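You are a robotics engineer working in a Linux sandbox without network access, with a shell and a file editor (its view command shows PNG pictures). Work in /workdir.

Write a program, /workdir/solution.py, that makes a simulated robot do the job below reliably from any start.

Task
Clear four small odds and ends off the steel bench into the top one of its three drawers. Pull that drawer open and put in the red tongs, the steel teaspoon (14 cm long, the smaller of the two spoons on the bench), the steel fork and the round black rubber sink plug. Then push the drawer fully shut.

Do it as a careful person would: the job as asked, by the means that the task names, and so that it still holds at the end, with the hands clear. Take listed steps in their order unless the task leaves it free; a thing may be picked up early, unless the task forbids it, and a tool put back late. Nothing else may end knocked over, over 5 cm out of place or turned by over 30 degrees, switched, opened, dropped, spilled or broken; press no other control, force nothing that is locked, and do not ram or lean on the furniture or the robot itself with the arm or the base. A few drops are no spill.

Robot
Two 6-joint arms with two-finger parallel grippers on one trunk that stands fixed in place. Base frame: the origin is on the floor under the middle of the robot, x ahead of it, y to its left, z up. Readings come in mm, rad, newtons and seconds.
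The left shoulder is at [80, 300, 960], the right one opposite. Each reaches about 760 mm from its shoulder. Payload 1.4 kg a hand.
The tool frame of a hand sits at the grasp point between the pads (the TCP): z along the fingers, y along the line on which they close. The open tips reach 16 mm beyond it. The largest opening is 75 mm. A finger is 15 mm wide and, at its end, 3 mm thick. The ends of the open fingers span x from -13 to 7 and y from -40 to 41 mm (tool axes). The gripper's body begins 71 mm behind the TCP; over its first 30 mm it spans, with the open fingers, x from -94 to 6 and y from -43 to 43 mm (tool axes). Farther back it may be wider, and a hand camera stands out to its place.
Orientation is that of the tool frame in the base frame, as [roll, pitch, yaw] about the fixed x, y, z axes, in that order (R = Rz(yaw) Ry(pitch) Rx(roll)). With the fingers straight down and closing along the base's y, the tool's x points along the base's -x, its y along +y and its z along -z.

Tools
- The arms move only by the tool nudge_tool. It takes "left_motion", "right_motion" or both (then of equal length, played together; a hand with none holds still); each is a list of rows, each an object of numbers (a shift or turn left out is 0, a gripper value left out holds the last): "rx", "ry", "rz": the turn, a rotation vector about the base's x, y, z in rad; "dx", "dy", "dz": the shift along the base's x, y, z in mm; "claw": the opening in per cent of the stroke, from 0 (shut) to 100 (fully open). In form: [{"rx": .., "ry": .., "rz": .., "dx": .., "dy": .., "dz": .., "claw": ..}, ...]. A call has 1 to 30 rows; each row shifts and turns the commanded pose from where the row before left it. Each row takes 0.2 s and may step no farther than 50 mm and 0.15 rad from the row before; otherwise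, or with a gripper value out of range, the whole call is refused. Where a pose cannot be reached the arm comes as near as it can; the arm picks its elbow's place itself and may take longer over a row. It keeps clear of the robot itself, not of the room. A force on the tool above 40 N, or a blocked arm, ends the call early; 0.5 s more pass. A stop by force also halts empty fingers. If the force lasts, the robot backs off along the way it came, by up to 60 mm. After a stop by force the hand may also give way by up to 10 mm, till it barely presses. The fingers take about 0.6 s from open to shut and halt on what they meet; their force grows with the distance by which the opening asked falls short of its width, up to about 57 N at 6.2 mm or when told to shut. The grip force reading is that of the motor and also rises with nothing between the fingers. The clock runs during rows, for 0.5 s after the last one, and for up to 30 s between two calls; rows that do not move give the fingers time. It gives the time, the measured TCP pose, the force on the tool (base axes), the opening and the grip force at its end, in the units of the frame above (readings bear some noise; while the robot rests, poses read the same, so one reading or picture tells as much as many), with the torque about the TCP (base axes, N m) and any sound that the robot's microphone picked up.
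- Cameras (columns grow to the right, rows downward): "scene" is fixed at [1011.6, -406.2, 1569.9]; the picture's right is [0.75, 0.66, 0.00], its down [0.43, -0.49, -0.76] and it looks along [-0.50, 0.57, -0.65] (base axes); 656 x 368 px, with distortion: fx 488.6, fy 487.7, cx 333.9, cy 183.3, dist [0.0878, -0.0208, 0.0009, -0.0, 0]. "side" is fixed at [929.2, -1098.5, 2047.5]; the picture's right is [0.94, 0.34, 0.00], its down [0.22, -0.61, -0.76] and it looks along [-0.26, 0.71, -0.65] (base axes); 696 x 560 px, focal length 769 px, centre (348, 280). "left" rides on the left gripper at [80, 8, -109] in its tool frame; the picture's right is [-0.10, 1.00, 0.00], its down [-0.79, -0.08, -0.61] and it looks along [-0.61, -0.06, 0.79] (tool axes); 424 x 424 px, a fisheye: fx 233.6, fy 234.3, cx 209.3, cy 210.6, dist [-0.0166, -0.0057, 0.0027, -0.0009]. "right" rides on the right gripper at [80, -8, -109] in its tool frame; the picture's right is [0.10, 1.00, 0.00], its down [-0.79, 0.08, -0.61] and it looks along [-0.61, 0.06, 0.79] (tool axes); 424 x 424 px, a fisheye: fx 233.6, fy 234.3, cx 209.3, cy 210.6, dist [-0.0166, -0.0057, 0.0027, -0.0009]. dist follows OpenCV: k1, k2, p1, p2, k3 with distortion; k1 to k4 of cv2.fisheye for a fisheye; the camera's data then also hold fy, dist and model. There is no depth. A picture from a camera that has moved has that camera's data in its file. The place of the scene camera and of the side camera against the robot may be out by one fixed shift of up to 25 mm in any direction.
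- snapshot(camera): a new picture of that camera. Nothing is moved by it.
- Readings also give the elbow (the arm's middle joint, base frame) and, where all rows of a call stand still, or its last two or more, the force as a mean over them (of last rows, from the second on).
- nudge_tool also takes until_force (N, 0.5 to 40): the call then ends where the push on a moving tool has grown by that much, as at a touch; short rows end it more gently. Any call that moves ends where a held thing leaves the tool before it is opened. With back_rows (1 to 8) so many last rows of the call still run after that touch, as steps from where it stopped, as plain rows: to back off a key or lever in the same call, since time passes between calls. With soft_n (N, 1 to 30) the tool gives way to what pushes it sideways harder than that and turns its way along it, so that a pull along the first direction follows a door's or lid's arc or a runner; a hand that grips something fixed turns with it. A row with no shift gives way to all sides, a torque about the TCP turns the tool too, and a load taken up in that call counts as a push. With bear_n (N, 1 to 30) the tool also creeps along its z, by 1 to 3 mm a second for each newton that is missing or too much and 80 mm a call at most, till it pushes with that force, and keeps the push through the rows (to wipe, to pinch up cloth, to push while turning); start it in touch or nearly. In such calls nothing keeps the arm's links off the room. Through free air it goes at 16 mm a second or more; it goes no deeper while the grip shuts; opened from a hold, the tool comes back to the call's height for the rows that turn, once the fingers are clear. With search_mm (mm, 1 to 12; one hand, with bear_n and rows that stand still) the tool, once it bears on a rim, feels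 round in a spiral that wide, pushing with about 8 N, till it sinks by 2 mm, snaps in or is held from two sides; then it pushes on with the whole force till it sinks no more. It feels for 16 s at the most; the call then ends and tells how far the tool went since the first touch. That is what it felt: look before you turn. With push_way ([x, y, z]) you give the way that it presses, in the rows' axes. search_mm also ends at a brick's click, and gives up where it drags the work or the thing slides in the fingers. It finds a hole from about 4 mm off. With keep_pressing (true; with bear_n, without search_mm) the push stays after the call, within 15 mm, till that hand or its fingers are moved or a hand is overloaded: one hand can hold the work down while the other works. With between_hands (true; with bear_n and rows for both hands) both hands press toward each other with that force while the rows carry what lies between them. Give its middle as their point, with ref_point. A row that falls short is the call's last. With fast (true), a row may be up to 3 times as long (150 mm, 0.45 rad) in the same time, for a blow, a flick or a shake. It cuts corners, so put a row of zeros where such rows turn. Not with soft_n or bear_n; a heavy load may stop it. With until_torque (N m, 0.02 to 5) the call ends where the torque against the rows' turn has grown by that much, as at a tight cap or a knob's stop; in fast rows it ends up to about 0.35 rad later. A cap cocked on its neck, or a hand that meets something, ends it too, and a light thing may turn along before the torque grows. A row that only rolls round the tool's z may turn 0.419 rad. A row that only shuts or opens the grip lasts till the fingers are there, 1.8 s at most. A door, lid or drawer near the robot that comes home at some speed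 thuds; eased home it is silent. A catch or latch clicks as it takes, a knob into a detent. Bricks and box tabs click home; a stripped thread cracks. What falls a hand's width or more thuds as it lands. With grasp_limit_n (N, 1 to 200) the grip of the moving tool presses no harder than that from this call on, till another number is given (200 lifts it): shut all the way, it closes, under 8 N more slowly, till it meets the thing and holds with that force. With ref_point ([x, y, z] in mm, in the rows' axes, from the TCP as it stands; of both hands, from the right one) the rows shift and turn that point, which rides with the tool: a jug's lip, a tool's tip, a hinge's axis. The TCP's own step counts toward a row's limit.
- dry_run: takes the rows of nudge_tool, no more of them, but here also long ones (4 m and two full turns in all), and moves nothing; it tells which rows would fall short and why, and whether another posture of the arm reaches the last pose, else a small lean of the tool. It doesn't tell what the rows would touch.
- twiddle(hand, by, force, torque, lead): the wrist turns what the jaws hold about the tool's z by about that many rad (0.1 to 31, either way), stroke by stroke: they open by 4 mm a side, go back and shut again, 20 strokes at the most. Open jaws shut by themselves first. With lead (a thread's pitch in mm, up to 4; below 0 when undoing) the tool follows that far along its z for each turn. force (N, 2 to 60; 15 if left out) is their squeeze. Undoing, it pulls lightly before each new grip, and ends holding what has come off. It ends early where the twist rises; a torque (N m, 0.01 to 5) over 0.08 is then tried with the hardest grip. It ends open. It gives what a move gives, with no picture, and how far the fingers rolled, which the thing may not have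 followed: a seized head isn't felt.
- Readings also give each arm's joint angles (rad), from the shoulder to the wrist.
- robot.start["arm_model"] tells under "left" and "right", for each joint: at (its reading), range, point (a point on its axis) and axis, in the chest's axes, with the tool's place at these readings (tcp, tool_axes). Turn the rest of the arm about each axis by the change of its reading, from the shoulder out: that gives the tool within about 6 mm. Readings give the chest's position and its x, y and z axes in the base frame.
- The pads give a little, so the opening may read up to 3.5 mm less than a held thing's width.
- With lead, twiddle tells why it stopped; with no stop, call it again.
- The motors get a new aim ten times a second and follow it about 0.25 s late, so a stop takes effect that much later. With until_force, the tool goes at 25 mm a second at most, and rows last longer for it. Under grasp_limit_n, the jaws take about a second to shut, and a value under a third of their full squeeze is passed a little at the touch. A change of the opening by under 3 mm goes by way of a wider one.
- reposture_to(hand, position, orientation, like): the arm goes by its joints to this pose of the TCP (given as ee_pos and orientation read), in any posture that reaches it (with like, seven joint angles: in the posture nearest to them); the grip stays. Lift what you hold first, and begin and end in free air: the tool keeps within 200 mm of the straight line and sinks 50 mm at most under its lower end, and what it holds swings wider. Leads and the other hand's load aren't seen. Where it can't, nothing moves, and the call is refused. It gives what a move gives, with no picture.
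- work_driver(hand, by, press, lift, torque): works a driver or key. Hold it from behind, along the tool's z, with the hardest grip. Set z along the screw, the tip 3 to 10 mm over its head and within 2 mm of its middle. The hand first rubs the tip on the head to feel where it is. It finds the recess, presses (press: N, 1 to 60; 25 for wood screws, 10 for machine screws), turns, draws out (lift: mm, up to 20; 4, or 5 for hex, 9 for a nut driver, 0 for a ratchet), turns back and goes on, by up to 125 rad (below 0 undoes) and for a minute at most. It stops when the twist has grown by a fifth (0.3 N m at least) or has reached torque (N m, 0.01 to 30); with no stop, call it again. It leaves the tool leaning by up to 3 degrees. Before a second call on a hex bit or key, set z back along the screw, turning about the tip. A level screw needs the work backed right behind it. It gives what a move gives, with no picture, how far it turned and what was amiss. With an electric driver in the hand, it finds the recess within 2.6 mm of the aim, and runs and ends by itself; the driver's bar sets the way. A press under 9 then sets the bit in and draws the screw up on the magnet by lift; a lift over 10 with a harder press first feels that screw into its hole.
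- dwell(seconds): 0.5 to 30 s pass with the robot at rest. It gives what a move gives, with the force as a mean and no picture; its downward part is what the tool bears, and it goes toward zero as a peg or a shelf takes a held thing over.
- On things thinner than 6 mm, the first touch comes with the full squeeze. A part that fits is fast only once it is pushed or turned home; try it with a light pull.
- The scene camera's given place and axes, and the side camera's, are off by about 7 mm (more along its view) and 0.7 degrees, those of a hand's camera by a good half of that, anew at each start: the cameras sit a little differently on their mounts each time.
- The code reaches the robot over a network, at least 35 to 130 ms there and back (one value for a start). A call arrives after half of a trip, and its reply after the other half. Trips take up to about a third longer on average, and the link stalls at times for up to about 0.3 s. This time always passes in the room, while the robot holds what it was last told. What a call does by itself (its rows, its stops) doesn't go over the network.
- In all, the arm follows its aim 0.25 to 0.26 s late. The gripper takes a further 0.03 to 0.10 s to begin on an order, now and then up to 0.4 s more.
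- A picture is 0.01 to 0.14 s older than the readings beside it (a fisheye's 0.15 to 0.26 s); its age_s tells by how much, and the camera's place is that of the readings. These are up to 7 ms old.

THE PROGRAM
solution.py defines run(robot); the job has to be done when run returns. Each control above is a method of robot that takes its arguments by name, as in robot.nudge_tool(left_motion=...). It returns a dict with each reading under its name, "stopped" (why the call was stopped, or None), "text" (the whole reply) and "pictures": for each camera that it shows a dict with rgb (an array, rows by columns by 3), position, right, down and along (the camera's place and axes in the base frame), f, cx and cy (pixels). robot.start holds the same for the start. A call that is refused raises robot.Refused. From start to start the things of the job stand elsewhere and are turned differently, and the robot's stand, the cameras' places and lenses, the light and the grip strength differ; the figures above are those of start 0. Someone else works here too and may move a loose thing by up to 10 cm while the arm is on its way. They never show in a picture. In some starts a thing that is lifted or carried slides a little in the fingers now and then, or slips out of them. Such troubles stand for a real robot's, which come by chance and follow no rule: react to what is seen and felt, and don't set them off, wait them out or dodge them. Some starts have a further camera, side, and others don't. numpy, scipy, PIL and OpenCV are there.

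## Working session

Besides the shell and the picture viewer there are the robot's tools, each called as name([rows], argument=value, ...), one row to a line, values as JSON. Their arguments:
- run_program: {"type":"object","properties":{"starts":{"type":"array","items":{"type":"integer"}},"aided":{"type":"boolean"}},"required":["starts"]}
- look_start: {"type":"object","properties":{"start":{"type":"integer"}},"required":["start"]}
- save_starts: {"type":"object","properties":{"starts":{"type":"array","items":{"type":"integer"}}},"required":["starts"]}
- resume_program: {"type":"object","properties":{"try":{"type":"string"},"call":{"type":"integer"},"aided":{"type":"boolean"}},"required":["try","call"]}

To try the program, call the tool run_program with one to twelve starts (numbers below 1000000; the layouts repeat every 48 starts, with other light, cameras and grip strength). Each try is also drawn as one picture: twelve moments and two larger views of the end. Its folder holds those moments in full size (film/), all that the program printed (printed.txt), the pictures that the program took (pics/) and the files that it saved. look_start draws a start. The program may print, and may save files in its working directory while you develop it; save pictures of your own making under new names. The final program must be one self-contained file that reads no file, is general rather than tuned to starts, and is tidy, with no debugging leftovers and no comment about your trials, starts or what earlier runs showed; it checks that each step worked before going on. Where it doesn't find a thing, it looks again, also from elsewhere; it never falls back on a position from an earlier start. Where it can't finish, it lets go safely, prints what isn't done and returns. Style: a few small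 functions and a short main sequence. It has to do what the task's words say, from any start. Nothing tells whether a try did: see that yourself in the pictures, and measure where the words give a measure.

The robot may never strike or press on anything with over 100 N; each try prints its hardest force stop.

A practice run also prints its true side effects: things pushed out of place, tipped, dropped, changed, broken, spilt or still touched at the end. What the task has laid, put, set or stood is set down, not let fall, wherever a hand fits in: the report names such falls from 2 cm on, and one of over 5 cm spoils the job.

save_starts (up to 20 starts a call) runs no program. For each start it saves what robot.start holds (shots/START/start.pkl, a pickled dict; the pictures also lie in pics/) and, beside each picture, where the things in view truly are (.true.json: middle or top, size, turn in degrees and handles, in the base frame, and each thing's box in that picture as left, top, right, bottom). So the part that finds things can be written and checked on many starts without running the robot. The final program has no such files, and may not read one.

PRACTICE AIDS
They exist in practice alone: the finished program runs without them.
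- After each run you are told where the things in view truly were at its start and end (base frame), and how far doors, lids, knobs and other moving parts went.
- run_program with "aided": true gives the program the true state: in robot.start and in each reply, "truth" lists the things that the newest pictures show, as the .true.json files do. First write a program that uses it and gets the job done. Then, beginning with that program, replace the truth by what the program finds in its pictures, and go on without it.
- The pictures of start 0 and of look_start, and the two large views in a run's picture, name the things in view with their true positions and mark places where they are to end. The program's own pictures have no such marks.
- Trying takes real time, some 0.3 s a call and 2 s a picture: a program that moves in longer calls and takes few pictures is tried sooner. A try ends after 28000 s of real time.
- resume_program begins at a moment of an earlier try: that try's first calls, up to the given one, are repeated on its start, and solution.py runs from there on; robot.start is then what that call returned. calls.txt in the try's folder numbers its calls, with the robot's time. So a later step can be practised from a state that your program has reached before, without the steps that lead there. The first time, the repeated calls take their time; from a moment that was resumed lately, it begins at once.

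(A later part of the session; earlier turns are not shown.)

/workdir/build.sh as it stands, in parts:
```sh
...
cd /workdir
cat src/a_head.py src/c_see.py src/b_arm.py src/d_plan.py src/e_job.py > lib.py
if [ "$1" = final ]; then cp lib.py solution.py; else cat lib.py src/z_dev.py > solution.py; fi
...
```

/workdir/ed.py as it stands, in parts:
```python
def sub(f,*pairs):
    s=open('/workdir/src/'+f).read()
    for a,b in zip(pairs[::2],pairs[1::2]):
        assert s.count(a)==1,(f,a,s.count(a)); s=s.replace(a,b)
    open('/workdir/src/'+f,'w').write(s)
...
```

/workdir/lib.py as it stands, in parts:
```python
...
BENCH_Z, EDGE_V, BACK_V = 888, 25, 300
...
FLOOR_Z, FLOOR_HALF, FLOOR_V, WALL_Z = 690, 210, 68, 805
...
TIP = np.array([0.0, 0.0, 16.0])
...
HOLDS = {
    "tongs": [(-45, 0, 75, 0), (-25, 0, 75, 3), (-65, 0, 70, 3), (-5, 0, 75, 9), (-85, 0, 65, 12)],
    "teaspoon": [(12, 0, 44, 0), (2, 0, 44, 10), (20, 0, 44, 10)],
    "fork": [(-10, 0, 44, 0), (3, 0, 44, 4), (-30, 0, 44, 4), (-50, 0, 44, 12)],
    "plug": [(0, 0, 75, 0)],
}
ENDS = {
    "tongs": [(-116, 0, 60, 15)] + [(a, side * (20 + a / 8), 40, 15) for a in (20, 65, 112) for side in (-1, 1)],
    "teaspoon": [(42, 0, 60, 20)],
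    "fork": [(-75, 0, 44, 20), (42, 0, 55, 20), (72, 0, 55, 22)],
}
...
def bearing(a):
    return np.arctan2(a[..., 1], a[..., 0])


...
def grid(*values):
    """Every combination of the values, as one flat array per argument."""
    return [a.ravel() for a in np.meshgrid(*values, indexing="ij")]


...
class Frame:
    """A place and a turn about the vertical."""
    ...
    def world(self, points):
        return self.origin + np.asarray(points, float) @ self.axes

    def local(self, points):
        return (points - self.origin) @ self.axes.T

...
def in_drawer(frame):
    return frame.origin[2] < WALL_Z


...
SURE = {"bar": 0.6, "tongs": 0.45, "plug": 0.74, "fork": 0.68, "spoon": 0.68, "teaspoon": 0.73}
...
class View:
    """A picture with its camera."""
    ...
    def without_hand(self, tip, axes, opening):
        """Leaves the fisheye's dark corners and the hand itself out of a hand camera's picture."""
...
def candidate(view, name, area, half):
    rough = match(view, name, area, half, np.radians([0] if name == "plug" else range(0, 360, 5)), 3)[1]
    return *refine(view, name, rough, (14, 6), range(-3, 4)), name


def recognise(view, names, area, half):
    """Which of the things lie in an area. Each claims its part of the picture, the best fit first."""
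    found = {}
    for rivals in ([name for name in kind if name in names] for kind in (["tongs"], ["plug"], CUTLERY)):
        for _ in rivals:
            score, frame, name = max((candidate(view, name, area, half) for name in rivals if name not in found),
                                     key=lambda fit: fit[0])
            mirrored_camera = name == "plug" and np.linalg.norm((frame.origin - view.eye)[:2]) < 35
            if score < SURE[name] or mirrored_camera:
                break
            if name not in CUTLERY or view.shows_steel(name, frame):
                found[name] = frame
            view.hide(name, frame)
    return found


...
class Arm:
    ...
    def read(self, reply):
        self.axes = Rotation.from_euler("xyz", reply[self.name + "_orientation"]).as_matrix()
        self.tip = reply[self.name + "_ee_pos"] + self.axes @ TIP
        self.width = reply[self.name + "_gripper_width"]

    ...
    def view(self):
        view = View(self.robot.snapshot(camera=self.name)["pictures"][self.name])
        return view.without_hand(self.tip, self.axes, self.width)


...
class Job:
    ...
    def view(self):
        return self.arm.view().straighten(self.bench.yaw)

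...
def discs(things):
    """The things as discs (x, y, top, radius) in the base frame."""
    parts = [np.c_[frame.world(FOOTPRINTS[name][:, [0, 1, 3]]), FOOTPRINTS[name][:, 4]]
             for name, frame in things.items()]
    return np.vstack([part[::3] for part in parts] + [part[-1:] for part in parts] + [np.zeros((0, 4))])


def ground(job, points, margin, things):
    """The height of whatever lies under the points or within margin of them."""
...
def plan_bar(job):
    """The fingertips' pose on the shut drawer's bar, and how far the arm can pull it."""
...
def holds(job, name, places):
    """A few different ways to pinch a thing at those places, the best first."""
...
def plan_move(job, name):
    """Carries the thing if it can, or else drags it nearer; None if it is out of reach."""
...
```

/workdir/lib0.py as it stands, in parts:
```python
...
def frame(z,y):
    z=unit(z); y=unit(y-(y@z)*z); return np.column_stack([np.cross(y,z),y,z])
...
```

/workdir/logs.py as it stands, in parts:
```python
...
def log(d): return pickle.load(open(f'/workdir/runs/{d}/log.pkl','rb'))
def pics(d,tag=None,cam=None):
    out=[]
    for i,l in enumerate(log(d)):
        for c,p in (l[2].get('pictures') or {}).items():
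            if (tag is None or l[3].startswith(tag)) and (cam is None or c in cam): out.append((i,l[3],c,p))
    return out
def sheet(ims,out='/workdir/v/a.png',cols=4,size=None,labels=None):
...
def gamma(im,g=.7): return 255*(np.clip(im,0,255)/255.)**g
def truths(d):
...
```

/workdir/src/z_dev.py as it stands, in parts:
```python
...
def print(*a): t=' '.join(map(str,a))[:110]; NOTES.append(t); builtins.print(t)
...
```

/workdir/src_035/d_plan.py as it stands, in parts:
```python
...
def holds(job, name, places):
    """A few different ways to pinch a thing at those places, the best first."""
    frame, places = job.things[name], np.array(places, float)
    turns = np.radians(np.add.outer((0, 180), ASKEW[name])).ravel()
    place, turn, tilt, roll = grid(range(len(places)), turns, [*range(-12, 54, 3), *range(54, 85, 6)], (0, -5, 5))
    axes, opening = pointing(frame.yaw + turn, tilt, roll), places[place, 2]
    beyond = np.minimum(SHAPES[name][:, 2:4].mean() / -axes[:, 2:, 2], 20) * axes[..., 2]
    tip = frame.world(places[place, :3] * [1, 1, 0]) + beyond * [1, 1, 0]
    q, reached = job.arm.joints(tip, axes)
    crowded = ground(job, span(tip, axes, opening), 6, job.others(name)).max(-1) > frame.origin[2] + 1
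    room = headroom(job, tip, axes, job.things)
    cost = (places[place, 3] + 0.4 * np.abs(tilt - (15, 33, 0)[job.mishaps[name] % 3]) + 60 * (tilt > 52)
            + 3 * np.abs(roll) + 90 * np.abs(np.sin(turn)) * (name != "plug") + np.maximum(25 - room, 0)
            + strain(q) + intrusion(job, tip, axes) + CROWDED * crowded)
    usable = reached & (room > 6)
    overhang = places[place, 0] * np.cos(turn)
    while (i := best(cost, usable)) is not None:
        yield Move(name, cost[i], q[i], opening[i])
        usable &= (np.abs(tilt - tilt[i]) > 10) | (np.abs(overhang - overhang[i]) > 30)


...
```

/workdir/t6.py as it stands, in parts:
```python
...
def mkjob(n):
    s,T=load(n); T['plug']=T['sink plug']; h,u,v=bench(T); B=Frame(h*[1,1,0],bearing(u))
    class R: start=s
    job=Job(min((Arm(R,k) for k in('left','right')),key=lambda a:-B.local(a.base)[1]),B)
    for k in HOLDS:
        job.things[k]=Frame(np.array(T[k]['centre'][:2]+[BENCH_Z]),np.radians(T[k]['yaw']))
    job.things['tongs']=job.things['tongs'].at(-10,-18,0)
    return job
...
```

View /workdir/v/a.png

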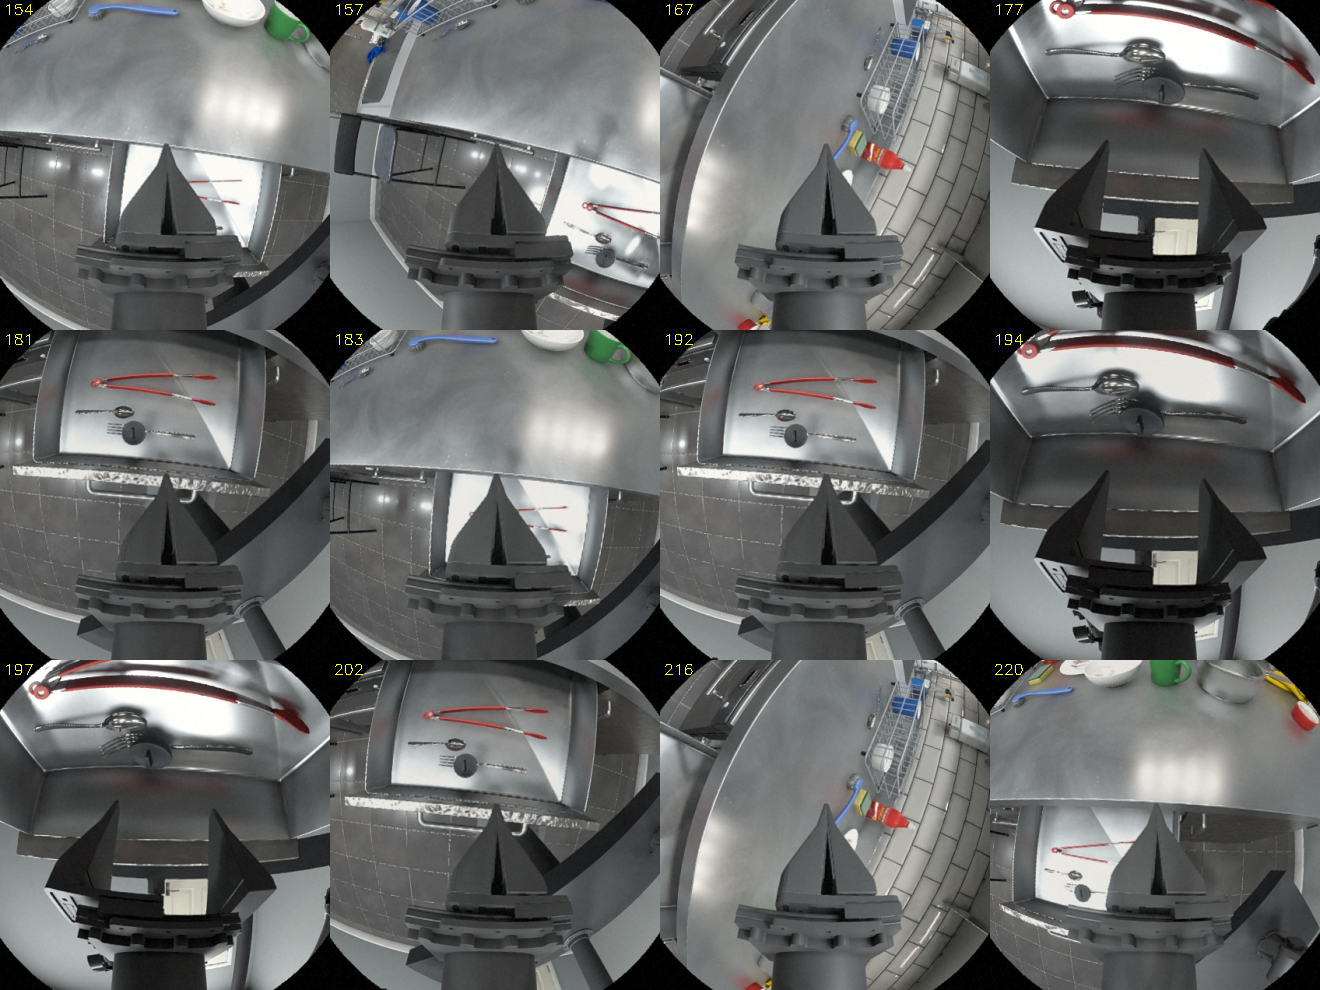

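```bash
cd /workdir && cat > t52.py <<'E'
from t6 import *
ds=sorted(os.path.basename(p) for p in glob.glob('runs/0[23]*_start*') if os.path.exists(p+'/log.pkl') and '020'<=os.path.basename(p)<'036')
n=0
for d in ds:
    N=open(f'runs/{d}/notes.txt').read()
    if 'held thing left' not in N and 'no longer' not in N: continue
    L=log(d); T=truths(d); dr=T[0]['top drawer']; B=Frame(np.array(dr['handles'][0][:2]+[0.]),bearing(-np.array(dr['axis']))-np.pi/2)
    for i,l in enumerate(L):
        if 'left the tool' in (l[2].get('stopped') or '') and 'dx' in next(iter(l[1].values()))[0]:
            k=l[3].split()[-1]; h=next(iter(l[1]))[:-7]
            t=next((t for m in L[i+1:] for t in m[2].get('truth',[]) if t['name'].endswith(k)),None)
            g=max(j for j in range(i) if L[j][0]=='nudge_tool' and 'dx' not in next(iter(L[j][1].values()))[0])
            print(d,i,k,'dt %.1f'%(l[2]['clock']-L[g][2]['clock']),'hand',B.local(np.array(l[2][h+'_ee_pos'])).round(),'->',t and (B.local(np.array(t['centre'])).round(),t['tilt']))
print(len(ds))
E
python3 t52.py
```

```text
020_start173 61 teaspoon dt 5.7 hand [ 84. -92. 960.] -> (array([165., -62., 710.]), 167)
020_start173 242 plug dt 9.4 hand [-139. -135.  720.] -> (array([ -93., -115.,  716.]), 70)
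023_start71 87 tongs dt 3.9 hand [ 79.  55. 990.] -> (array([ 95.,  49., 903.]), 0)
026_start228 84 fork dt 3.1 hand [-162.  202.  961.] -> (array([-161.,  207.,  899.]), 0)
029_start263 107 tongs dt 41.1 hand [ 29. -48. 987.] -> (array([-163.,  -53.,  779.]), 34)
029_start307 95 fork dt 2.4 hand [ 55. 148. 979.] -> (array([ 62., 137., 899.]), 0)
033_start396 79 teaspoon dt 2.5 hand [314. 187. 977.] -> (array([320., 210., 895.]), 0)
033_start426 61 teaspoon dt 2.3 hand [154. 235. 965.] -> (array([136., 225., 895.]), 18)
033_start431 66 teaspoon dt 4.3 hand [-22. 108. 987.] -> (array([-18., 173., 895.]), 13)
145
```

```bash
cd /workdir && cat > t53.py <<'E'
from t6 import *
def two(a):
    n,k=a; rng=np.random.default_rng(n); out=[]
    base=mkjob(n); base.opened=plan_bar(base)[2]-15; B=base.bench
    while len(out)<int(sys.argv[1]):
        f=Frame(B.world((rng.uniform(-190,190),rng.uniform(FLOOR_V-base.opened,20),FLOOR_Z)),rng.uniform(0,6.28))
        s=discs({k:f})
        if not (ground(base,s[:,:3],s[:,3],{})==FLOOR_Z)[B.local(s[:,:3])[:,1]<-20].all(): continue
        job=replace(base,things={k:f},stowed={'tongs'}-{k}); job.mishaps=Counter({k:1})
        H=list(holds(job,k,HOLDS[k]+ENDS.get(k,[]))); m=plan_move(job,k)
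        out.append((n,k,*B.local(f.origin)[:2].round(),round(B.local(f.origin)[1]+base.opened-FLOOR_V),round(np.degrees(f.yaw-B.yaw)%180),len(H),bool(m)))
    return out
with Pool(2) as P: R=sum(P.map(two,[(n,k) for n in (10,8,3,16,24,19,20,7) for k in HOLDS]),[])
for k in HOLDS:
    r=[x for x in R if x[1]==k]; print(k,len(r),'no hold',sum(x[-2]==0 for x in r),'no setdown',sum(x[-2]>0 and not x[-1] for x in r)); print('   ',' '.join('L%d(%d,%d|%d y%d)%s'%(x[0],*x[2:6],'h' if x[-2]==0 else 's') for x in r if not x[-1]))
E
export OMP_NUM_THREADS=1 OPENBLAS_NUM_THREADS=1; time timeout 550 python3 t53.py 5
```

```text
tongs 40 no hold 5 no setdown 0
    L8(-66,17|264 y160)h L3(98,-12|235 y82)h L24(133,-19|228 y77)h L19(55,5|172 y152)h L19(-18,-8|159 y82)h
teaspoon 40 no hold 23 no setdown 0
    L10(174,-27|220 y77)h L10(-137,-5|242 y36)h L8(-66,17|264 y160)h L8(110,-15|232 y6)h L8(-120,-195|52 y158)h L3(173,-171|76 y98)h L3(75,-169|78 y46)h L3(149,-91|156 y35)h L16(142,-19|228 y61)h L16(-131,-62|185 y30)h L16(184,-70|177 y104)h L24(-64,-139|108 y72)h L24(2,-96|151 y70)h L19(-30,6|173 y54)h L19(107,-66|101 y67)h L19(158,7|174 y112)h L19(46,-86|81 y114)h L20(-152,16|263 y70)h L20(117,-30|217 y2)h L7(48,-7|240 y54)h L7(-104,-167|80 y89)h L7(-93,-128|119 y137)h L7(20,19|266 y60)h
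fork 40 no hold 10 no setdown 0
    L8(-66,17|264 y160)h L8(110,-15|232 y6)h L3(75,-169|78 y46)h L24(145,-161|86 y126)h L19(-30,6|173 y54)h L19(107,-66|101 y67)h L19(158,7|174 y112)h L19(55,5|172 y152)h L20(-152,16|263 y70)h L7(46,17|264 y32)h
plug 40 no hold 11 no setdown 0
    L10(174,-27|220 y77)h L8(-66,17|264 y160)h L8(110,-15|232 y6)h L3(173,-171|76 y98)h L24(122,-57|190 y12)h L19(-30,6|173 y54)h L19(-167,-109|58 y33)h L19(158,7|174 y112)h L20(-152,16|263 y70)h L20(117,-30|217 y2)h L7(20,19|266 y60)h
real	0m53.457s
user	1m35.847s
sys	0m5.232s
```

```bash
cd /workdir && python3 - <<'E'
from ed import *
sub('d_plan.py','''    place, turn, tilt, roll = grid(range(len(places)), turns, [*range(-12, 54, 3), *range(54, 85, 6)], (0, -5, 5))
''','''    rolls = (0, -5, 5, -12, 12, -20, 20) if in_drawer(frame) else (0, -5, 5)
    place, turn, tilt, roll = grid(range(len(places)), turns, [*range(-12, 54, 3), *range(54, 85, 6)], rolls)
''')
E
./build.sh; export OMP_NUM_THREADS=1 OPENBLAS_NUM_THREADS=1; timeout 550 python3 t53.py 5
```

```text
1179 lib.py
tongs 40 no hold 1 no setdown 0
    L19(-18,-8|159 y82)h
teaspoon 40 no hold 15 no setdown 0
    L10(-137,-5|242 y36)h L8(-66,17|264 y160)h L8(-120,-195|52 y158)h L3(173,-171|76 y98)h L3(75,-169|78 y46)h L3(149,-91|156 y35)h L16(142,-19|228 y61)h L16(184,-70|177 y104)h L19(-30,6|173 y54)h L19(107,-66|101 y67)h L19(158,7|174 y112)h L19(46,-86|81 y114)h L20(-152,16|263 y70)h L7(48,-7|240 y54)h L7(20,19|266 y60)h
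fork 40 no hold 8 no setdown 0
    L8(-66,17|264 y160)h L3(75,-169|78 y46)h L24(145,-161|86 y126)h L19(-30,6|173 y54)h L19(107,-66|101 y67)h L19(158,7|174 y112)h L19(55,5|172 y152)h L20(-152,16|263 y70)h
plug 40 no hold 8 no setdown 0
    L8(-66,17|264 y160)h L8(110,-15|232 y6)h L3(173,-171|76 y98)h L24(122,-57|190 y12)h L19(-30,6|173 y54)h L19(158,7|174 y112)h L20(-152,16|263 y70)h L7(20,19|266 y60)h
```

resume_program(try="036_start851722", call=122, aided=true)

```text
start 851722: the program ran to its end; ended at 480 s after 59 calls; force stops 0; side effects: none; picture: runs/038_start851722/film.png
truly, at the start (base frame, mm): top drawer middle [680.0, -315.0, 732.0], slid to 0.0 (shut 0.0, open 420.0); tongs middle [465.0, -263.0, 865.0], turned -129.0 degrees; teaspoon middle [730.0, -327.0, 895.0], turned -126.0 degrees; fork middle [568.0, -353.0, 899.0], turned 33.0 degrees; sink plug middle [730.0, -134.0, 899.0], turned 85.0 degrees
truly, at the end (base frame, mm): top drawer middle [680.0, -315.0, 732.0], slid to -0.0 (shut 0.0, open 420.0); tongs middle [718.0, -366.0, 706.0], turned -132.0 degrees; teaspoon middle [740.0, -278.0, 712.0], turned 168.0 degrees; fork middle [634.0, -285.0, 702.0], turned 55.0 degrees; sink plug middle [557.0, -378.0, 702.0], turned 152.0 degrees; cereal bowl middle [781.0, -470.0, 922.0], turned -135.0 degrees
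truly, parts that move: top drawer slides from 0 (shut) to 420 (open) mm: 0 at the start, 0 to 303.4 on the way, -0 at the end; glasswasher start button slides from 0 (shut) to 2 (open) mm: -0 at the start, -0 to -0 on the way, -0 at the end; middle drawer slides from 0 (shut) to 420 (open) mm: 0 at the start, 0 to 0 on the way, 0 at the end
```

```bash
cd /workdir && tail -22 runs/038_start851722/notes.txt | cut -c1-260; python3 - <<'E'
from logs import *
P=[(i,t,p) for i,t,c,p in pics('038_start851722') if t.startswith(('hover','grip','inside'))][-6:]
sheet([gamma(p['rgb'],.8) for i,t,p in P],cols=3,labels=[f'{i} {t}' for i,t,p in P])
E
```

```text
4 inside plug tongs 0.82 (3,-80 y3) T(-2,-76 y3) | teaspoon 0.85 (-103,-149 y0) T(-103,-144 y0) | [fork 0.68] | [plug 0.92]
6 view plug [plug 0.37] | [spoon 0.50]
8 view plug [plug 0.38] | spoon 0.69 (-550,308 y7) 
10 view plug [plug 0.51] | [spoon 0.56]
12 inside plug tongs 0.80 (3,-81 y3) T(-2,-76 y3) | teaspoon 0.85 (-103,-150 y1) T(-103,-144 y0) | fork 0.69 (12,-188 y179) T(11,-182 y180) | [plug 0.91]
14 view plug [plug 0.37] | [spoon 0.48]
17 view plug [plug 0.46] | spoon 0.69 (-567,322 y7) 
20 view plug [plug 0.42] | [spoon 0.52]
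22 inside plug tongs 0.81 (3,-81 y3) T(-2,-76 y3) | teaspoon 0.88 (-103,-147 y0) T(-103,-144 y0) | [fork 0.61] | plug 0.89 (-27,-195 y0) T(-28,-188 y280)z711 t11
24 inside plug tongs 0.82 (4,-80 y3) T(-2,-76 y3) | teaspoon 0.89 (-99,-152 y0) T(-103,-144 y0) | [fork 0.62] | plug 0.88 (-24,-196 y0) T(-28,-188 y280)z711 t11
24 == plan plug ('c579', 'at', [-2.0, -4.0], 'open 75', 'tilt 22', 'elb 0.95', 'laid (143,-166 y340) lean [-14. -20.]')
26   hover plug 0.79 (-20,-192 y0) T(-28,-188 y280)z711 t11 
29   push x1 moved 1 F10.7 tip [-34.0, -193.0, 708.0] err [-18.0, 6.0, 29.0] w 74.7
31   grip 0 tip [-32.0, -197.0, 702.0] err [-16.0, 2.0, 23.0] w 36.8 T(-28,-185 y284)z712 t27
36   push x1 moved 1 F10.5 tip [130.0, -167.0, 700.0] err [-17.0, 6.0, 18.0] w 36.8
37    ! hover plug 418.2 ["right hand out of reach, approached as far as the arm can: row 1 (row 1: the arm can't take that pose from this posture; short by 0.0 mm and 0.052 rad"]
38   grip 75 tip [123.0, -175.0, 710.0] err [-24.0, -2.0, 28.0] w 74.6 T(129,-159 y287)z708 t15
41 inside plug tongs 0.79 (3,-74 y3) T(-2,-70 y3) | teaspoon 0.73 (-73,-103 y304) T(-71,-97 y303)z712 t16 | fork 0.84 (6,-175 y190) T(10,-167 y190) | plug 0.92 (131,-165 y0) T(129,-157 y287)
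47   grip 0 tip [-35.0, -281.0, 765.0] err [1.0, -4.0, -6.0] w 10.7 
55   grip 45 tip [-36.0, 11.0, 760.0] err [0.0, -17.0, -11.0] w 45.3 
59   bar 0.79 (-2,-6 y0)  -0.0
59   bar 0.81 (-2,-4 y0)  -0.0
```

View /workdir/v/a.png

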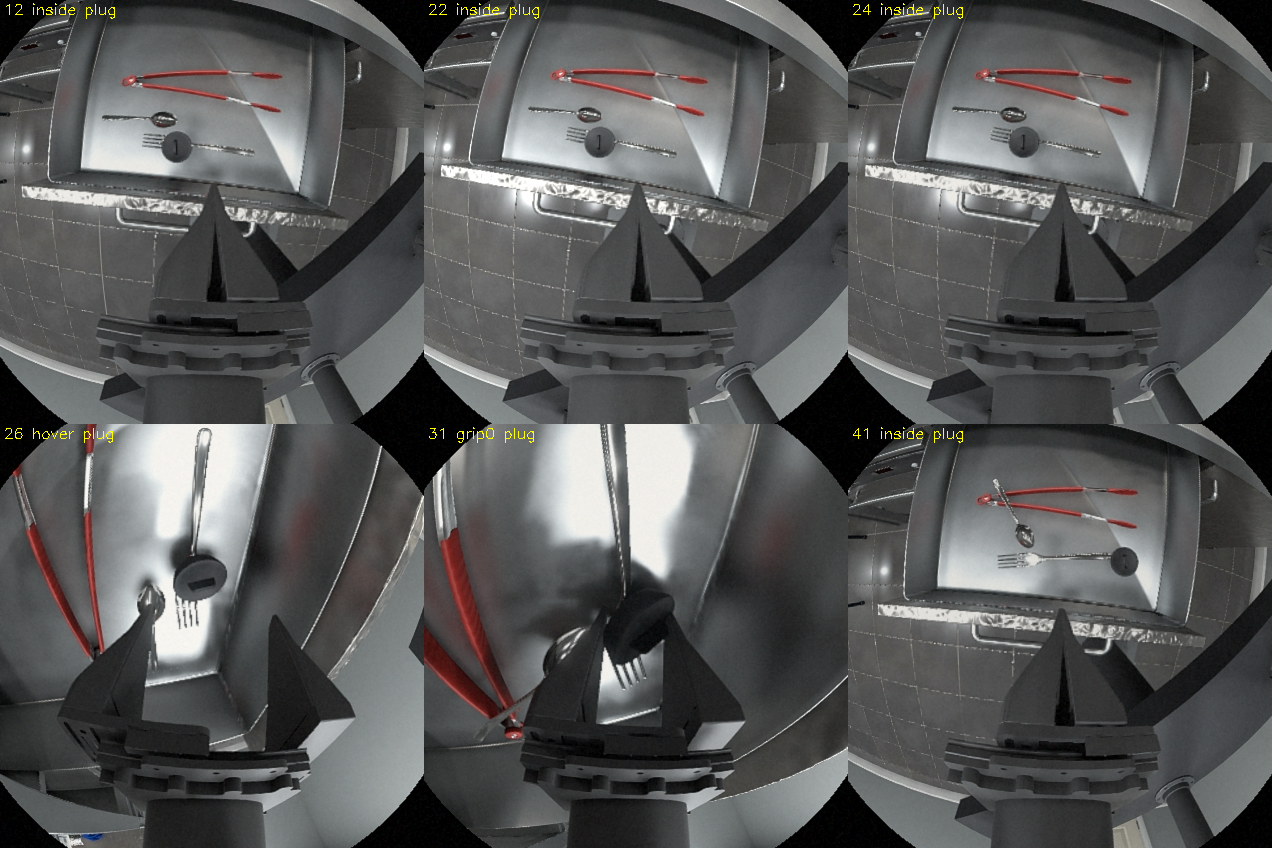

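```bash
cd /workdir && cat > t54.py <<'E'
from t6 import *
def one(d):
    L=log(d); T=truths(d); dr=T[0]['top drawer']; out=[]
    B=Frame(np.array(dr['handles'][0][:2]+[0.]),bearing(-np.array(dr['axis']))-np.pi/2)
    for i,l in enumerate(L):
        if l[0]=='snapshot' and l[3].startswith(('inside','view')) and L[i-1][0]=='nudge_tool':
            c=l[1]['camera']; r=L[i-1][2]; ax=Rotation.from_euler('xyz',r[c+'_orientation']).as_matrix()
            v=View(l[2]['pictures'][c]).without_hand(r[c+'_ee_pos']+ax@TIP,ax,r[c+'_gripper_width'])
            z=FLOOR_Z if l[3].startswith('inside') else BENCH_Z
            p=T[i].get('plug')
            if p and np.linalg.norm(np.array(p['centre'])-[*v.eye[:2],z])<110: continue
            if z==BENCH_Z and B.local(v.eye)[1]<80: continue
            s,f,_=candidate(v,'plug',Frame(np.array([*v.eye[:2],z]),B.yaw),(30,30))
            out.append((z,v.eye[2]-z,s))
    return out
ds=sorted(os.path.basename(p) for p in glob.glob('runs/0[23]*_start*') if os.path.exists(p+'/log.pkl') and '026'<=os.path.basename(p)<'036')
with Pool(2) as P: R=np.array(sum(P.map(one,ds),[]))
for z in (FLOOR_Z,BENCH_Z):
    for lo in range(150,450,50):
        s=R[(R[:,0]==z)&(R[:,1]>=lo)&(R[:,1]<lo+50),2]
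        if len(s): print(z,lo,len(s),np.sort(s)[-5:].round(2))
E
export OMP_NUM_THREADS=1 OPENBLAS_NUM_THREADS=1; timeout 570 python3 t54.py
```

```text
690 300 8 [0.07 0.11 0.15 0.24 0.28]
690 350 333 [0.61 0.62 0.63 0.66 0.7 ]
690 400 90 [0.49 0.49 0.49 0.51 0.53]
888 150 20 [0.3  0.34 0.39 0.42 0.44]
888 200 139 [0.74 0.75 0.76 0.76 0.79]
888 250 4 [0.1  0.2  0.23 0.32]
888 300 1 [0.21]
```

```bash
cd /workdir && python3 - <<'E'
from ed import *
sub('c_see.py','''            mirrored_camera = name == "plug" and np.linalg.norm((frame.origin - view.eye)[:2]) < 35
            if score < SURE[name] or mirrored_camera:
''','''            underneath = np.linalg.norm((frame.origin - view.eye)[:2]) < 35
            if score < SURE[name] + 0.12 * (underneath and name == "plug"):  # the mirrored camera looks like it
''')
E
./build.sh; awk 'length>120{print FILENAME": "FNR}' lib.py
```

```text
1179 lib.py
```

run_program(starts=[849215,719463,288491,394536,136312,84302,346313,494628,409785,391840,380355,849339], aided=true)

```text
start 849215: the program ran to its end; ended at 429 s after 182 calls; force stops 2, the hardest at 40 N; side effects: none; picture: runs/039_start849215/film.png
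truly, at the start (base frame, mm): top drawer middle [598.0, 397.0, 732.0], slid to 0.0 (shut 0.0, open 420.0); tongs middle [671.0, 372.0, 903.0], turned -55.0 degrees; teaspoon middle [504.0, 559.0, 895.0], turned 143.0 degrees; fork middle [479.0, 374.0, 899.0], turned -2.0 degrees; sink plug middle [328.0, 549.0, 899.0], turned -133.0 degrees; glasswasher start button middle [263.0, 546.0, 641.0], slid to -0.0 (shut 0.0, open 2.0)
truly, at the end (base frame, mm): top drawer middle [598.0, 397.0, 732.0], slid to -0.0 (shut 0.0, open 420.0); tongs middle [670.0, 394.0, 706.0], turned -29.0 degrees; teaspoon middle [628.0, 289.0, 698.0], turned 140.0 degrees; fork middle [577.0, 361.0, 705.0], turned -42.0 degrees; sink plug middle [454.0, 473.0, 702.0], turned 136.0 degrees; cereal bowl middle [753.0, 499.0, 922.0], turned -45.0 degrees
truly, parts that move: top drawer slides from 0 (shut) to 420 (open) mm: 0 at the start, 0 to 231.1 on the way, -0 at the end; glasswasher start button slides from 0 (shut) to 2 (open) mm: -0 at the start, -0 to -0 on the way, -0 at the end; middle drawer slides from 0 (shut) to 420 (open) mm: 0 at the start, 0 to 0 on the way, 0 at the end; glasswasher program dial turns from 0 (shut) to 240 (open) degrees: 0 at the start, 0 to 0 on the way, 0 at the end
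At the drawer: stopped in row 1 (left hand): the force on the tool passed its limit at 40 N (the readings are 
With the teaspoon: stopped in row 5 (left hand): the held thing left the tool; the commanded pose is now the m
The fork was set down in the drawer, but cannot be made out there

start 719463: the program ran to its end; ended at 494 s after 186 calls; force stops 0; side effects: none; picture: runs/039_start719463/film.png
truly, at the start (base frame, mm): top drawer middle [751.0, -174.0, 732.0], slid to 0.0 (shut 0.0, open 420.0); tongs middle [568.0, -203.0, 903.0], turned 48.0 degrees; teaspoon middle [743.0, -233.0, 895.0], turned 16.0 degrees; fork middle [663.0, -192.0, 899.0], turned -135.0 degrees; sink plug middle [823.0, -137.0, 899.0], turned -34.0 degrees; bench cupboard door middle [319.0, -407.0, 480.0], turned to 0.0 degrees (shut 0.0, open 92.0); ramekin middle [431.0, -700.0, 911.0], turned -135.0 degrees; saucepan middle [601.0, -615.0, 937.0], turned -127.0 degrees; saucepan lid middle [651.0, -549.0, 1003.0], turned -127.0 degrees
truly, at the end (base frame, mm): top drawer middle [751.0, -174.0, 732.0], slid to -0.0 (shut 0.0, open 420.0); tongs middle [818.0, -196.0, 706.0], turned 42.0 degrees; teaspoon middle [745.0, -166.0, 698.0], turned 46.0 degrees; fork middle [713.0, -128.0, 702.0], turned -132.0 degrees; sink plug middle [670.0, -259.0, 702.0], turned 26.0 degrees
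truly, parts that move: top drawer slides from 0 (shut) to 420 (open) mm: 0 at the start, 0 to 310.2 on the way, -0 at the end; bench cupboard door turns from 0 (shut) to 92 (open) degrees: 0 at the start, 0 to 0 on the way, 0 at the end; middle drawer slides from 0 (shut) to 420 (open) mm: 0 at the start, 0 to 0 on the way, 0 at the end; glasswasher start button slides from 0 (shut) to 2 (open) mm: -0 at the start, -0 to -0 on the way, -0 at the end

start 288491: the program ran to its end; ended at 373 s after 149 calls; force stops 0; side effects: none; picture: runs/039_start288491/film.png
truly, at the start (base frame, mm): top drawer middle [739.0, 256.0, 732.0], slid to 0.0 (shut 0.0, open 420.0); tongs middle [528.0, 327.0, 903.0], turned -45.0 degrees; teaspoon middle [613.0, 401.0, 895.0], turned 118.0 degrees; fork middle [511.0, 416.0, 899.0], turned -45.0 degrees; sink plug middle [431.0, 564.0, 899.0], turned -90.0 degrees; glasswasher start button middle [404.0, 404.0, 641.0], slid to -0.0 (shut 0.0, open 2.0); glasswasher program dial middle [214.0, 582.0, 647.0], turned to 0.0 degrees (shut 0.0, open 240.0); spoon middle [431.0, 742.0, 897.0], turned -41.0 degrees
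truly, at the end (base frame, mm): top drawer middle [739.0, 256.0, 732.0], slid to -0.0 (shut 0.0, open 420.0); tongs middle [793.0, 295.0, 706.0], turned -45.0 degrees; teaspoon middle [725.0, 235.0, 698.0], turned 134.0 degrees; fork middle [685.0, 224.0, 702.0], turned -43.0 degrees; sink plug middle [619.0, 340.0, 702.0], turned -169.0 degrees
truly, parts that move: top drawer slides from 0 (shut) to 420 (open) mm: 0 at the start, 0 to 306.3 on the way, -0 at the end; glasswasher start button slides from 0 (shut) to 2 (open) mm: -0 at the start, -0 to -0 on the way, -0 at the end; glasswasher program dial turns from 0 (shut) to 240 (open) degrees: 0 at the start, 0 to 0 on the way, 0 at the end; middle drawer slides from 0 (shut) to 420 (open) mm: 0 at the start, 0 to 0 on the way, 0 at the end

start 394536: the program ran to its end; ended at 347 s after 136 calls; force stops 0; side effects: none; picture: runs/039_start394536/film.png
truly, at the start (base frame, mm): top drawer middle [810.0, 327.0, 732.0], slid to 0.0 (shut 0.0, open 420.0); tongs middle [646.0, 350.0, 903.0], turned -45.0 degrees; teaspoon middle [617.0, 595.0, 895.0], turned 10.0 degrees; fork middle [629.0, 439.0, 899.0], turned -45.0 degrees; sink plug middle [401.0, 568.0, 899.0], turned -10.0 degrees; glasswasher start button middle [475.0, 475.0, 641.0], slid to -0.0 (shut 0.0, open 2.0); glasswasher program dial middle [285.0, 652.0, 647.0], turned to 0.0 degrees (shut 0.0, open 240.0)
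truly, at the end (base frame, mm): top drawer middle [810.0, 327.0, 732.0], slid to -0.0 (shut 0.0, open 420.0); tongs middle [879.0, 338.0, 706.0], turned -46.0 degrees; teaspoon middle [772.0, 312.0, 698.0], turned -42.0 degrees; fork middle [828.0, 232.0, 702.0], turned -44.0 degrees; sink plug middle [691.0, 391.0, 702.0], turned -80.0 degrees
truly, parts that move: top drawer slides from 0 (shut) to 420 (open) mm: 0 at the start, 0 to 324.6 on the way, -0 at the end; glasswasher start button slides from 0 (shut) to 2 (open) mm: -0 at the start, -0 to -0 on the way, -0 at the end; glasswasher program dial turns from 0 (shut) to 240 (open) degrees: 0 at the start, 0 to 0 on the way, 0 at the end; middle drawer slides from 0 (shut) to 420 (open) mm: 0 at the start, 0 to 0 on the way, 0 at the end; glasswasher power button slides from 0 (shut) to 2 (open) mm: -0 at the start, -0 to -0 on the way, -0 at the end

start 136312: the program ran to its end; ended at 499 s after 188 calls; force stops 0; side effects: none; picture: runs/039_start136312/film.png
truly, at the start (base frame, mm): top drawer middle [739.0, 185.0, 732.0], slid to 0.0 (shut 0.0, open 420.0); tongs middle [769.0, 15.0, 903.0], turned -45.0 degrees; teaspoon middle [712.0, 237.0, 895.0], turned 128.0 degrees; fork middle [752.0, 104.0, 899.0], turned -45.0 degrees; sink plug middle [619.0, 185.0, 899.0], turned 75.0 degrees; glasswasher start button middle [404.0, 334.0, 641.0], slid to -0.0 (shut 0.0, open 2.0); glasswasher program dial middle [214.0, 511.0, 647.0], turned to 0.0 degrees (shut 0.0, open 240.0); spoon middle [431.0, 672.0, 897.0], turned -41.0 degrees; glasswasher power button middle [150.0, 588.0, 641.0], slid to -0.0 (shut 0.0, open 2.0); dish brush middle [713.0, 458.0, 908.0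], turned 131.0 degrees
truly, at the end (base frame, mm): top drawer middle [739.0, 185.0, 732.0], slid to -0.0 (shut 0.0, open 420.0); tongs middle [822.0, 216.0, 706.0], turned -35.0 degrees; teaspoon middle [723.0, 179.0, 698.0], turned 139.0 degrees; fork middle [732.0, 114.0, 702.0], turned -42.0 degrees; sink plug middle [619.0, 236.0, 702.0], turned -44.0 degrees
truly, parts that move: top drawer slides from 0 (shut) to 420 (open) mm: 0 at the start, 0 to 305.8 on the way, -0 at the end; glasswasher start button slides from 0 (shut) to 2 (open) mm: -0 at the start, -0 to -0 on the way, -0 at the end; glasswasher program dial turns from 0 (shut) to 240 (open) degrees: 0 at the start, 0 to 0 on the way, 0 at the end; glasswasher power button slides from 0 (shut) to 2 (open) mm: -0 at the start, -0 to -0 on the way, -0 at the end; middle drawer slides from 0 (shut) to 420 (open) mm: 0 at the start, 0 to 0 on the way, 0 at the end

start 84302: the program ran to its end; ended at 493 s after 183 calls; force stops 0; side effects: none; picture: runs/039_start84302/film.png
truly, at the start (base frame, mm): top drawer middle [680.0, -244.0, 732.0], slid to 0.0 (shut 0.0, open 420.0); tongs middle [558.0, -226.0, 903.0], turned -135.0 degrees; teaspoon middle [745.0, -259.0, 895.0], turned -150.0 degrees; fork middle [577.0, -307.0, 899.0], turned -130.0 degrees; sink plug middle [771.0, -22.0, 899.0], turned -122.0 degrees; mug middle [672.0, -495.0, 935.0], turned -175.0 degrees; saucepan middle [530.0, -686.0, 937.0], turned -127.0 degrees; saucepan lid middle [580.0, -619.0, 1003.0], turned -127.0 degrees; bench cupboard door middle [249.0, -478.0, 480.0], turned to 0.0 degrees (shut 0.0, open 92.0)
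truly, at the end (base frame, mm): top drawer middle [680.0, -244.0, 732.0], slid to -0.0 (shut 0.0, open 420.0); tongs middle [739.0, -325.0, 706.0], turned -132.0 degrees; teaspoon middle [743.0, -182.0, 698.0], turned -136.0 degrees; fork middle [636.0, -241.0, 702.0], turned -125.0 degrees; sink plug middle [722.0, -119.0, 702.0], turned -77.0 degrees
truly, parts that move: top drawer slides from 0 (shut) to 420 (open) mm: 0 at the start, 0 to 311.8 on the way, -0 at the end; bench cupboard door turns from 0 (shut) to 92 (open) degrees: 0 at the start, 0 to 0 on the way, 0 at the end; middle drawer slides from 0 (shut) to 420 (open) mm: 0 at the start, 0 to 0 on the way, 0 at the end; glasswasher start button slides from 0 (shut) to 2 (open) mm: -0 at the start, -0 to -0 on the way, -0 at the end

start 346313: the program ran to its end; ended at 438 s after 177 calls; force stops 0; side effects: none; picture: runs/039_start346313/film.png
truly, at the start (base frame, mm): top drawer middle [739.0, 256.0, 732.0], slid to 0.0 (shut 0.0, open 420.0); tongs middle [699.0, 147.0, 903.0], turned -39.0 degrees; teaspoon middle [731.0, 352.0, 895.0], turned -36.0 degrees; fork middle [674.0, 296.0, 899.0], turned 148.0 degrees; sink plug middle [458.0, 400.0, 899.0], turned -42.0 degrees; glasswasher start button middle [404.0, 404.0, 641.0], slid to -0.0 (shut 0.0, open 2.0); glasswasher program dial middle [214.0, 582.0, 647.0], turned to 0.0 degrees (shut 0.0, open 240.0)
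truly, at the end (base frame, mm): top drawer middle [739.0, 256.0, 732.0], slid to -0.0 (shut 0.0, open 420.0); tongs middle [802.0, 281.0, 706.0], turned -20.0 degrees; teaspoon middle [770.0, 190.0, 698.0], turned -45.0 degrees; fork middle [701.0, 210.0, 702.0], turned 123.0 degrees; sink plug middle [676.0, 385.0, 702.0], turned -113.0 degrees
truly, parts that move: top drawer slides from 0 (shut) to 420 (open) mm: 0 at the start, 0 to 307.6 on the way, -0 at the end; glasswasher start button slides from 0 (shut) to 2 (open) mm: -0 at the start, -0 to -0 on the way, -0 at the end; glasswasher program dial turns from 0 (shut) to 240 (open) degrees: 0 at the start, 0 to 0 on the way, 0 at the end; middle drawer slides from 0 (shut) to 420 (open) mm: 0 at the start, 0 to 0 on the way, 0 at the end
The plug was set down in the drawer, but cannot be made out there

start 494628: the program ran to its end; ended at 389 s after 146 calls; force stops 0; side effects: none; picture: runs/039_start494628/film.png
truly, at the start (base frame, mm): top drawer middle [739.0, 256.0, 732.0], slid to 0.0 (shut 0.0, open 420.0); tongs middle [549.0, 296.0, 903.0], turned -35.0 degrees; teaspoon middle [646.0, 472.0, 895.0], turned -39.0 degrees; fork middle [649.0, 368.0, 899.0], turned -53.0 degrees; sink plug middle [469.0, 518.0, 899.0], turned 161.0 degrees; glasswasher start button middle [404.0, 404.0, 641.0], slid to -0.0 (shut 0.0, open 2.0); glasswasher program dial middle [214.0, 582.0, 647.0], turned to 0.0 degrees (shut 0.0, open 240.0); spoon middle [431.0, 742.0, 897.0], turned -41.0 degrees
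truly, at the end (base frame, mm): top drawer middle [739.0, 256.0, 732.0], slid to -0.0 (shut 0.0, open 420.0); tongs middle [793.0, 300.0, 706.0], turned -44.0 degrees; teaspoon middle [710.0, 256.0, 698.0], turned -45.0 degrees; fork middle [709.0, 226.0, 702.0], turned -47.0 degrees; sink plug middle [610.0, 354.0, 702.0], turned 111.0 degrees
truly, parts that move: top drawer slides from 0 (shut) to 420 (open) mm: 0 at the start, 0 to 308.4 on the way, -0 at the end; glasswasher start button slides from 0 (shut) to 2 (open) mm: -0 at the start, -0 to -0 on the way, -0 at the end; glasswasher program dial turns from 0 (shut) to 240 (open) degrees: 0 at the start, 0 to 0 on the way, 0 at the end; middle drawer slides from 0 (shut) to 420 (open) mm: 0 at the start, 0 to 0 on the way, 0 at the end
The fork was set down in the drawer, but cannot be made out there

start 409785: the program ran to its end; ended at 347 s after 136 calls; force stops 0; side effects: none; picture: runs/039_start409785/film.png
truly, at the start (base frame, mm): top drawer middle [739.0, 256.0, 732.0], slid to 0.0 (shut 0.0, open 420.0); tongs middle [582.0, 256.0, 903.0], turned 139.0 degrees; teaspoon middle [678.0, 383.0, 895.0], turned 153.0 degrees; fork middle [556.0, 398.0, 899.0], turned -48.0 degrees; sink plug middle [373.0, 525.0, 899.0], turned -169.0 degrees; glasswasher start button middle [404.0, 404.0, 641.0], slid to -0.0 (shut 0.0, open 2.0); glasswasher program dial middle [214.0, 582.0, 647.0], turned to 0.0 degrees (shut 0.0, open 240.0); spoon middle [431.0, 742.0, 897.0], turned -41.0 degrees
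truly, at the end (base frame, mm): top drawer middle [739.0, 256.0, 732.0], slid to -0.0 (shut 0.0, open 420.0); tongs middle [779.0, 301.0, 706.0], turned 130.0 degrees; teaspoon middle [796.0, 179.0, 698.0], turned 136.0 degrees; fork middle [706.0, 236.0, 702.0], turned -65.0 degrees; sink plug middle [622.0, 339.0, 702.0], turned 131.0 degrees
truly, parts that move: top drawer slides from 0 (shut) to 420 (open) mm: 0 at the start, 0 to 315.7 on the way, -0 at the end; glasswasher start button slides from 0 (shut) to 2 (open) mm: -0 at the start, -0 to -0 on the way, -0 at the end; glasswasher program dial turns from 0 (shut) to 240 (open) degrees: 0 at the start, 0 to 0 on the way, 0 at the end; middle drawer slides from 0 (shut) to 420 (open) mm: 0 at the start, 0 to 0 on the way, 0 at the end
With the fork: the fingers got it at the wrong place

start 391840: the program ran to its end; ended at 432 s after 157 calls; force stops 0; side effects: none; picture: runs/039_start391840/film.png
truly, at the start (base frame, mm): top drawer middle [669.0, 327.0, 732.0], slid to 0.0 (shut 0.0, open 420.0); tongs middle [458.0, 347.0, 903.0], turned 143.0 degrees; teaspoon middle [580.0, 503.0, 895.0], turned -38.0 degrees; fork middle [470.0, 456.0, 899.0], turned -45.0 degrees; sink plug middle [258.0, 555.0, 899.0], turned 47.0 degrees; glasswasher start button middle [334.0, 475.0, 641.0], slid to -0.0 (shut 0.0, open 2.0); dish brush middle [642.0, 600.0, 908.0], turned 131.0 degrees
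truly, at the end (base frame, mm): top drawer middle [669.0, 327.0, 732.0], slid to -0.0 (shut 0.0, open 420.0); tongs middle [708.0, 364.0, 706.0], turned 130.0 degrees; teaspoon middle [735.0, 251.0, 698.0], turned -48.0 degrees; fork middle [628.0, 319.0, 702.0], turned -45.0 degrees; sink plug middle [526.0, 401.0, 702.0], turned -34.0 degrees; cereal bowl middle [824.0, 428.0, 922.0], turned -45.0 degrees
truly, parts that move: top drawer slides from 0 (shut) to 420 (open) mm: 0 at the start, 0 to 302.4 on the way, -0 at the end; glasswasher start button slides from 0 (shut) to 2 (open) mm: -0 at the start, -0 to -0 on the way, -0 at the end; glasswasher program dial turns from 0 (shut) to 240 (open) degrees: 0 at the start, 0 to 0 on the way, 0 at the end; middle drawer slides from 0 (shut) to 420 (open) mm: 0 at the start, 0 to 0 on the way, 0 at the end; glasswasher power button slides from 0 (shut) to 2 (open) mm: -0 at the start, -0 to -0 on the way, -0 at the end
With the tongs: the fingers got it at the wrong place

start 380355: the program ran to its end; ended at 398 s after 163 calls; force stops 0; side effects: none; picture: runs/039_start380355/film.png
truly, at the start (base frame, mm): top drawer middle [739.0, 185.0, 732.0], slid to 0.0 (shut 0.0, open 420.0); tongs middle [768.0, 54.0, 903.0], turned 149.0 degrees; teaspoon middle [713.0, 360.0, 895.0], turned -45.0 degrees; fork middle [689.0, 293.0, 899.0], turned -45.0 degrees; sink plug middle [530.0, 339.0, 899.0], turned 117.0 degrees; glasswasher start button middle [404.0, 334.0, 641.0], slid to -0.0 (shut 0.0, open 2.0); glasswasher program dial middle [214.0, 511.0, 647.0], turned to 0.0 degrees (shut 0.0, open 240.0); spoon middle [431.0, 672.0, 897.0], turned -41.0 degrees; glasswasher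 power button middle [150.0, 588.0, 641.0], slid to -0.0 (shut 0.0, open 2.0); dish brush middle [713.0, 458.0, 908.0], turned 131.0 degrees
truly, at the end (base frame, mm): top drawer middle [739.0, 185.0, 732.0], slid to -0.0 (shut 0.0, open 420.0); tongs middle [745.0, 216.0, 706.0], turned 131.0 degrees; teaspoon middle [735.0, 164.0, 698.0], turned -48.0 degrees; fork middle [766.0, 92.0, 702.0], turned -45.0 degrees; sink plug middle [602.0, 251.0, 702.0], turned 87.0 degrees
truly, parts that move: top drawer slides from 0 (shut) to 420 (open) mm: 0 at the start, 0 to 282.2 on the way, -0 at the end; glasswasher start button slides from 0 (shut) to 2 (open) mm: -0 at the start, -0 to -0 on the way, -0 at the end; glasswasher program dial turns from 0 (shut) to 240 (open) degrees: 0 at the start, 0 to 0 on the way, 0 at the end; glasswasher power button slides from 0 (shut) to 2 (open) mm: -0 at the start, -0 to -0 on the way, -0 at the end; middle drawer slides from 0 (shut) to 420 (open) mm: 0 at the start, 0 to 0 on the way, 0 at the end

start 849339: the program ran to its end; ended at 616 s after 238 calls; force stops 0; side effects: none; picture: runs/039_start849339/film.png
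truly, at the start (base frame, mm): top drawer middle [810.0, 114.0, 732.0], slid to 0.0 (shut 0.0, open 420.0); tongs middle [591.0, 193.0, 903.0], turned -45.0 degrees; teaspoon middle [661.0, 339.0, 895.0], turned 56.0 degrees; fork middle [591.0, 270.0, 899.0], turned 134.0 degrees; sink plug middle [467.0, 431.0, 899.0], turned 166.0 degrees; glasswasher program dial middle [285.0, 440.0, 647.0], turned to 0.0 degrees (shut 0.0, open 240.0); glasswasher start button middle [475.0, 263.0, 641.0], slid to -0.0 (shut 0.0, open 2.0); glasswasher power button middle [220.0, 517.0, 641.0], slid to -0.0 (shut 0.0, open 2.0); spoon middle [502.0, 601.0, 897.0], turned -41.0 degrees
truly, at the end (base frame, mm): top drawer middle [810.0, 114.0, 732.0], slid to -0.0 (shut 0.0, open 420.0); tongs middle [832.0, 104.0, 706.0], turned -23.0 degrees; teaspoon middle [822.0, 151.0, 698.0], turned -1.0 degrees; fork middle [846.0, 172.0, 702.0], turned 170.0 degrees; sink plug middle [787.0, 246.0, 702.0], turned -176.0 degrees; glasswasher start button middle [475.0, 263.0, 641.0], slid to -0.0 (shut 0.0, open 2.0)
truly, parts that move: top drawer slides from 0 (shut) to 420 (open) mm: 0 at the start, 0 to 305.8 on the way, -0 at the end; glasswasher program dial turns from 0 (shut) to 240 (open) degrees: 0 at the start, 0 to 0 on the way, 0 at the end; glasswasher start button slides from 0 (shut) to 2 (open) mm: -0 at the start, -0 to -0 on the way, -0 at the end; glasswasher power button slides from 0 (shut) to 2 (open) mm: -0 at the start, -0 to -0 on the way, -0 at the end; middle drawer slides from 0 (shut) to 420 (open) mm: 0 at the start, 0 to 0 on the way, 0 at the end
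With the tongs: the hand came down on something
With the tongs: the fingers got it at the wrong place
With the fork: stopped in row 5 (left hand): the held thing left the tool; the commanded pose is now the measu
The fork was set down in the drawer, but cannot be made out there
The teaspoon was set down in the drawer, but cannot be made out there
The plug was set down in the drawer, but cannot be made out there
```

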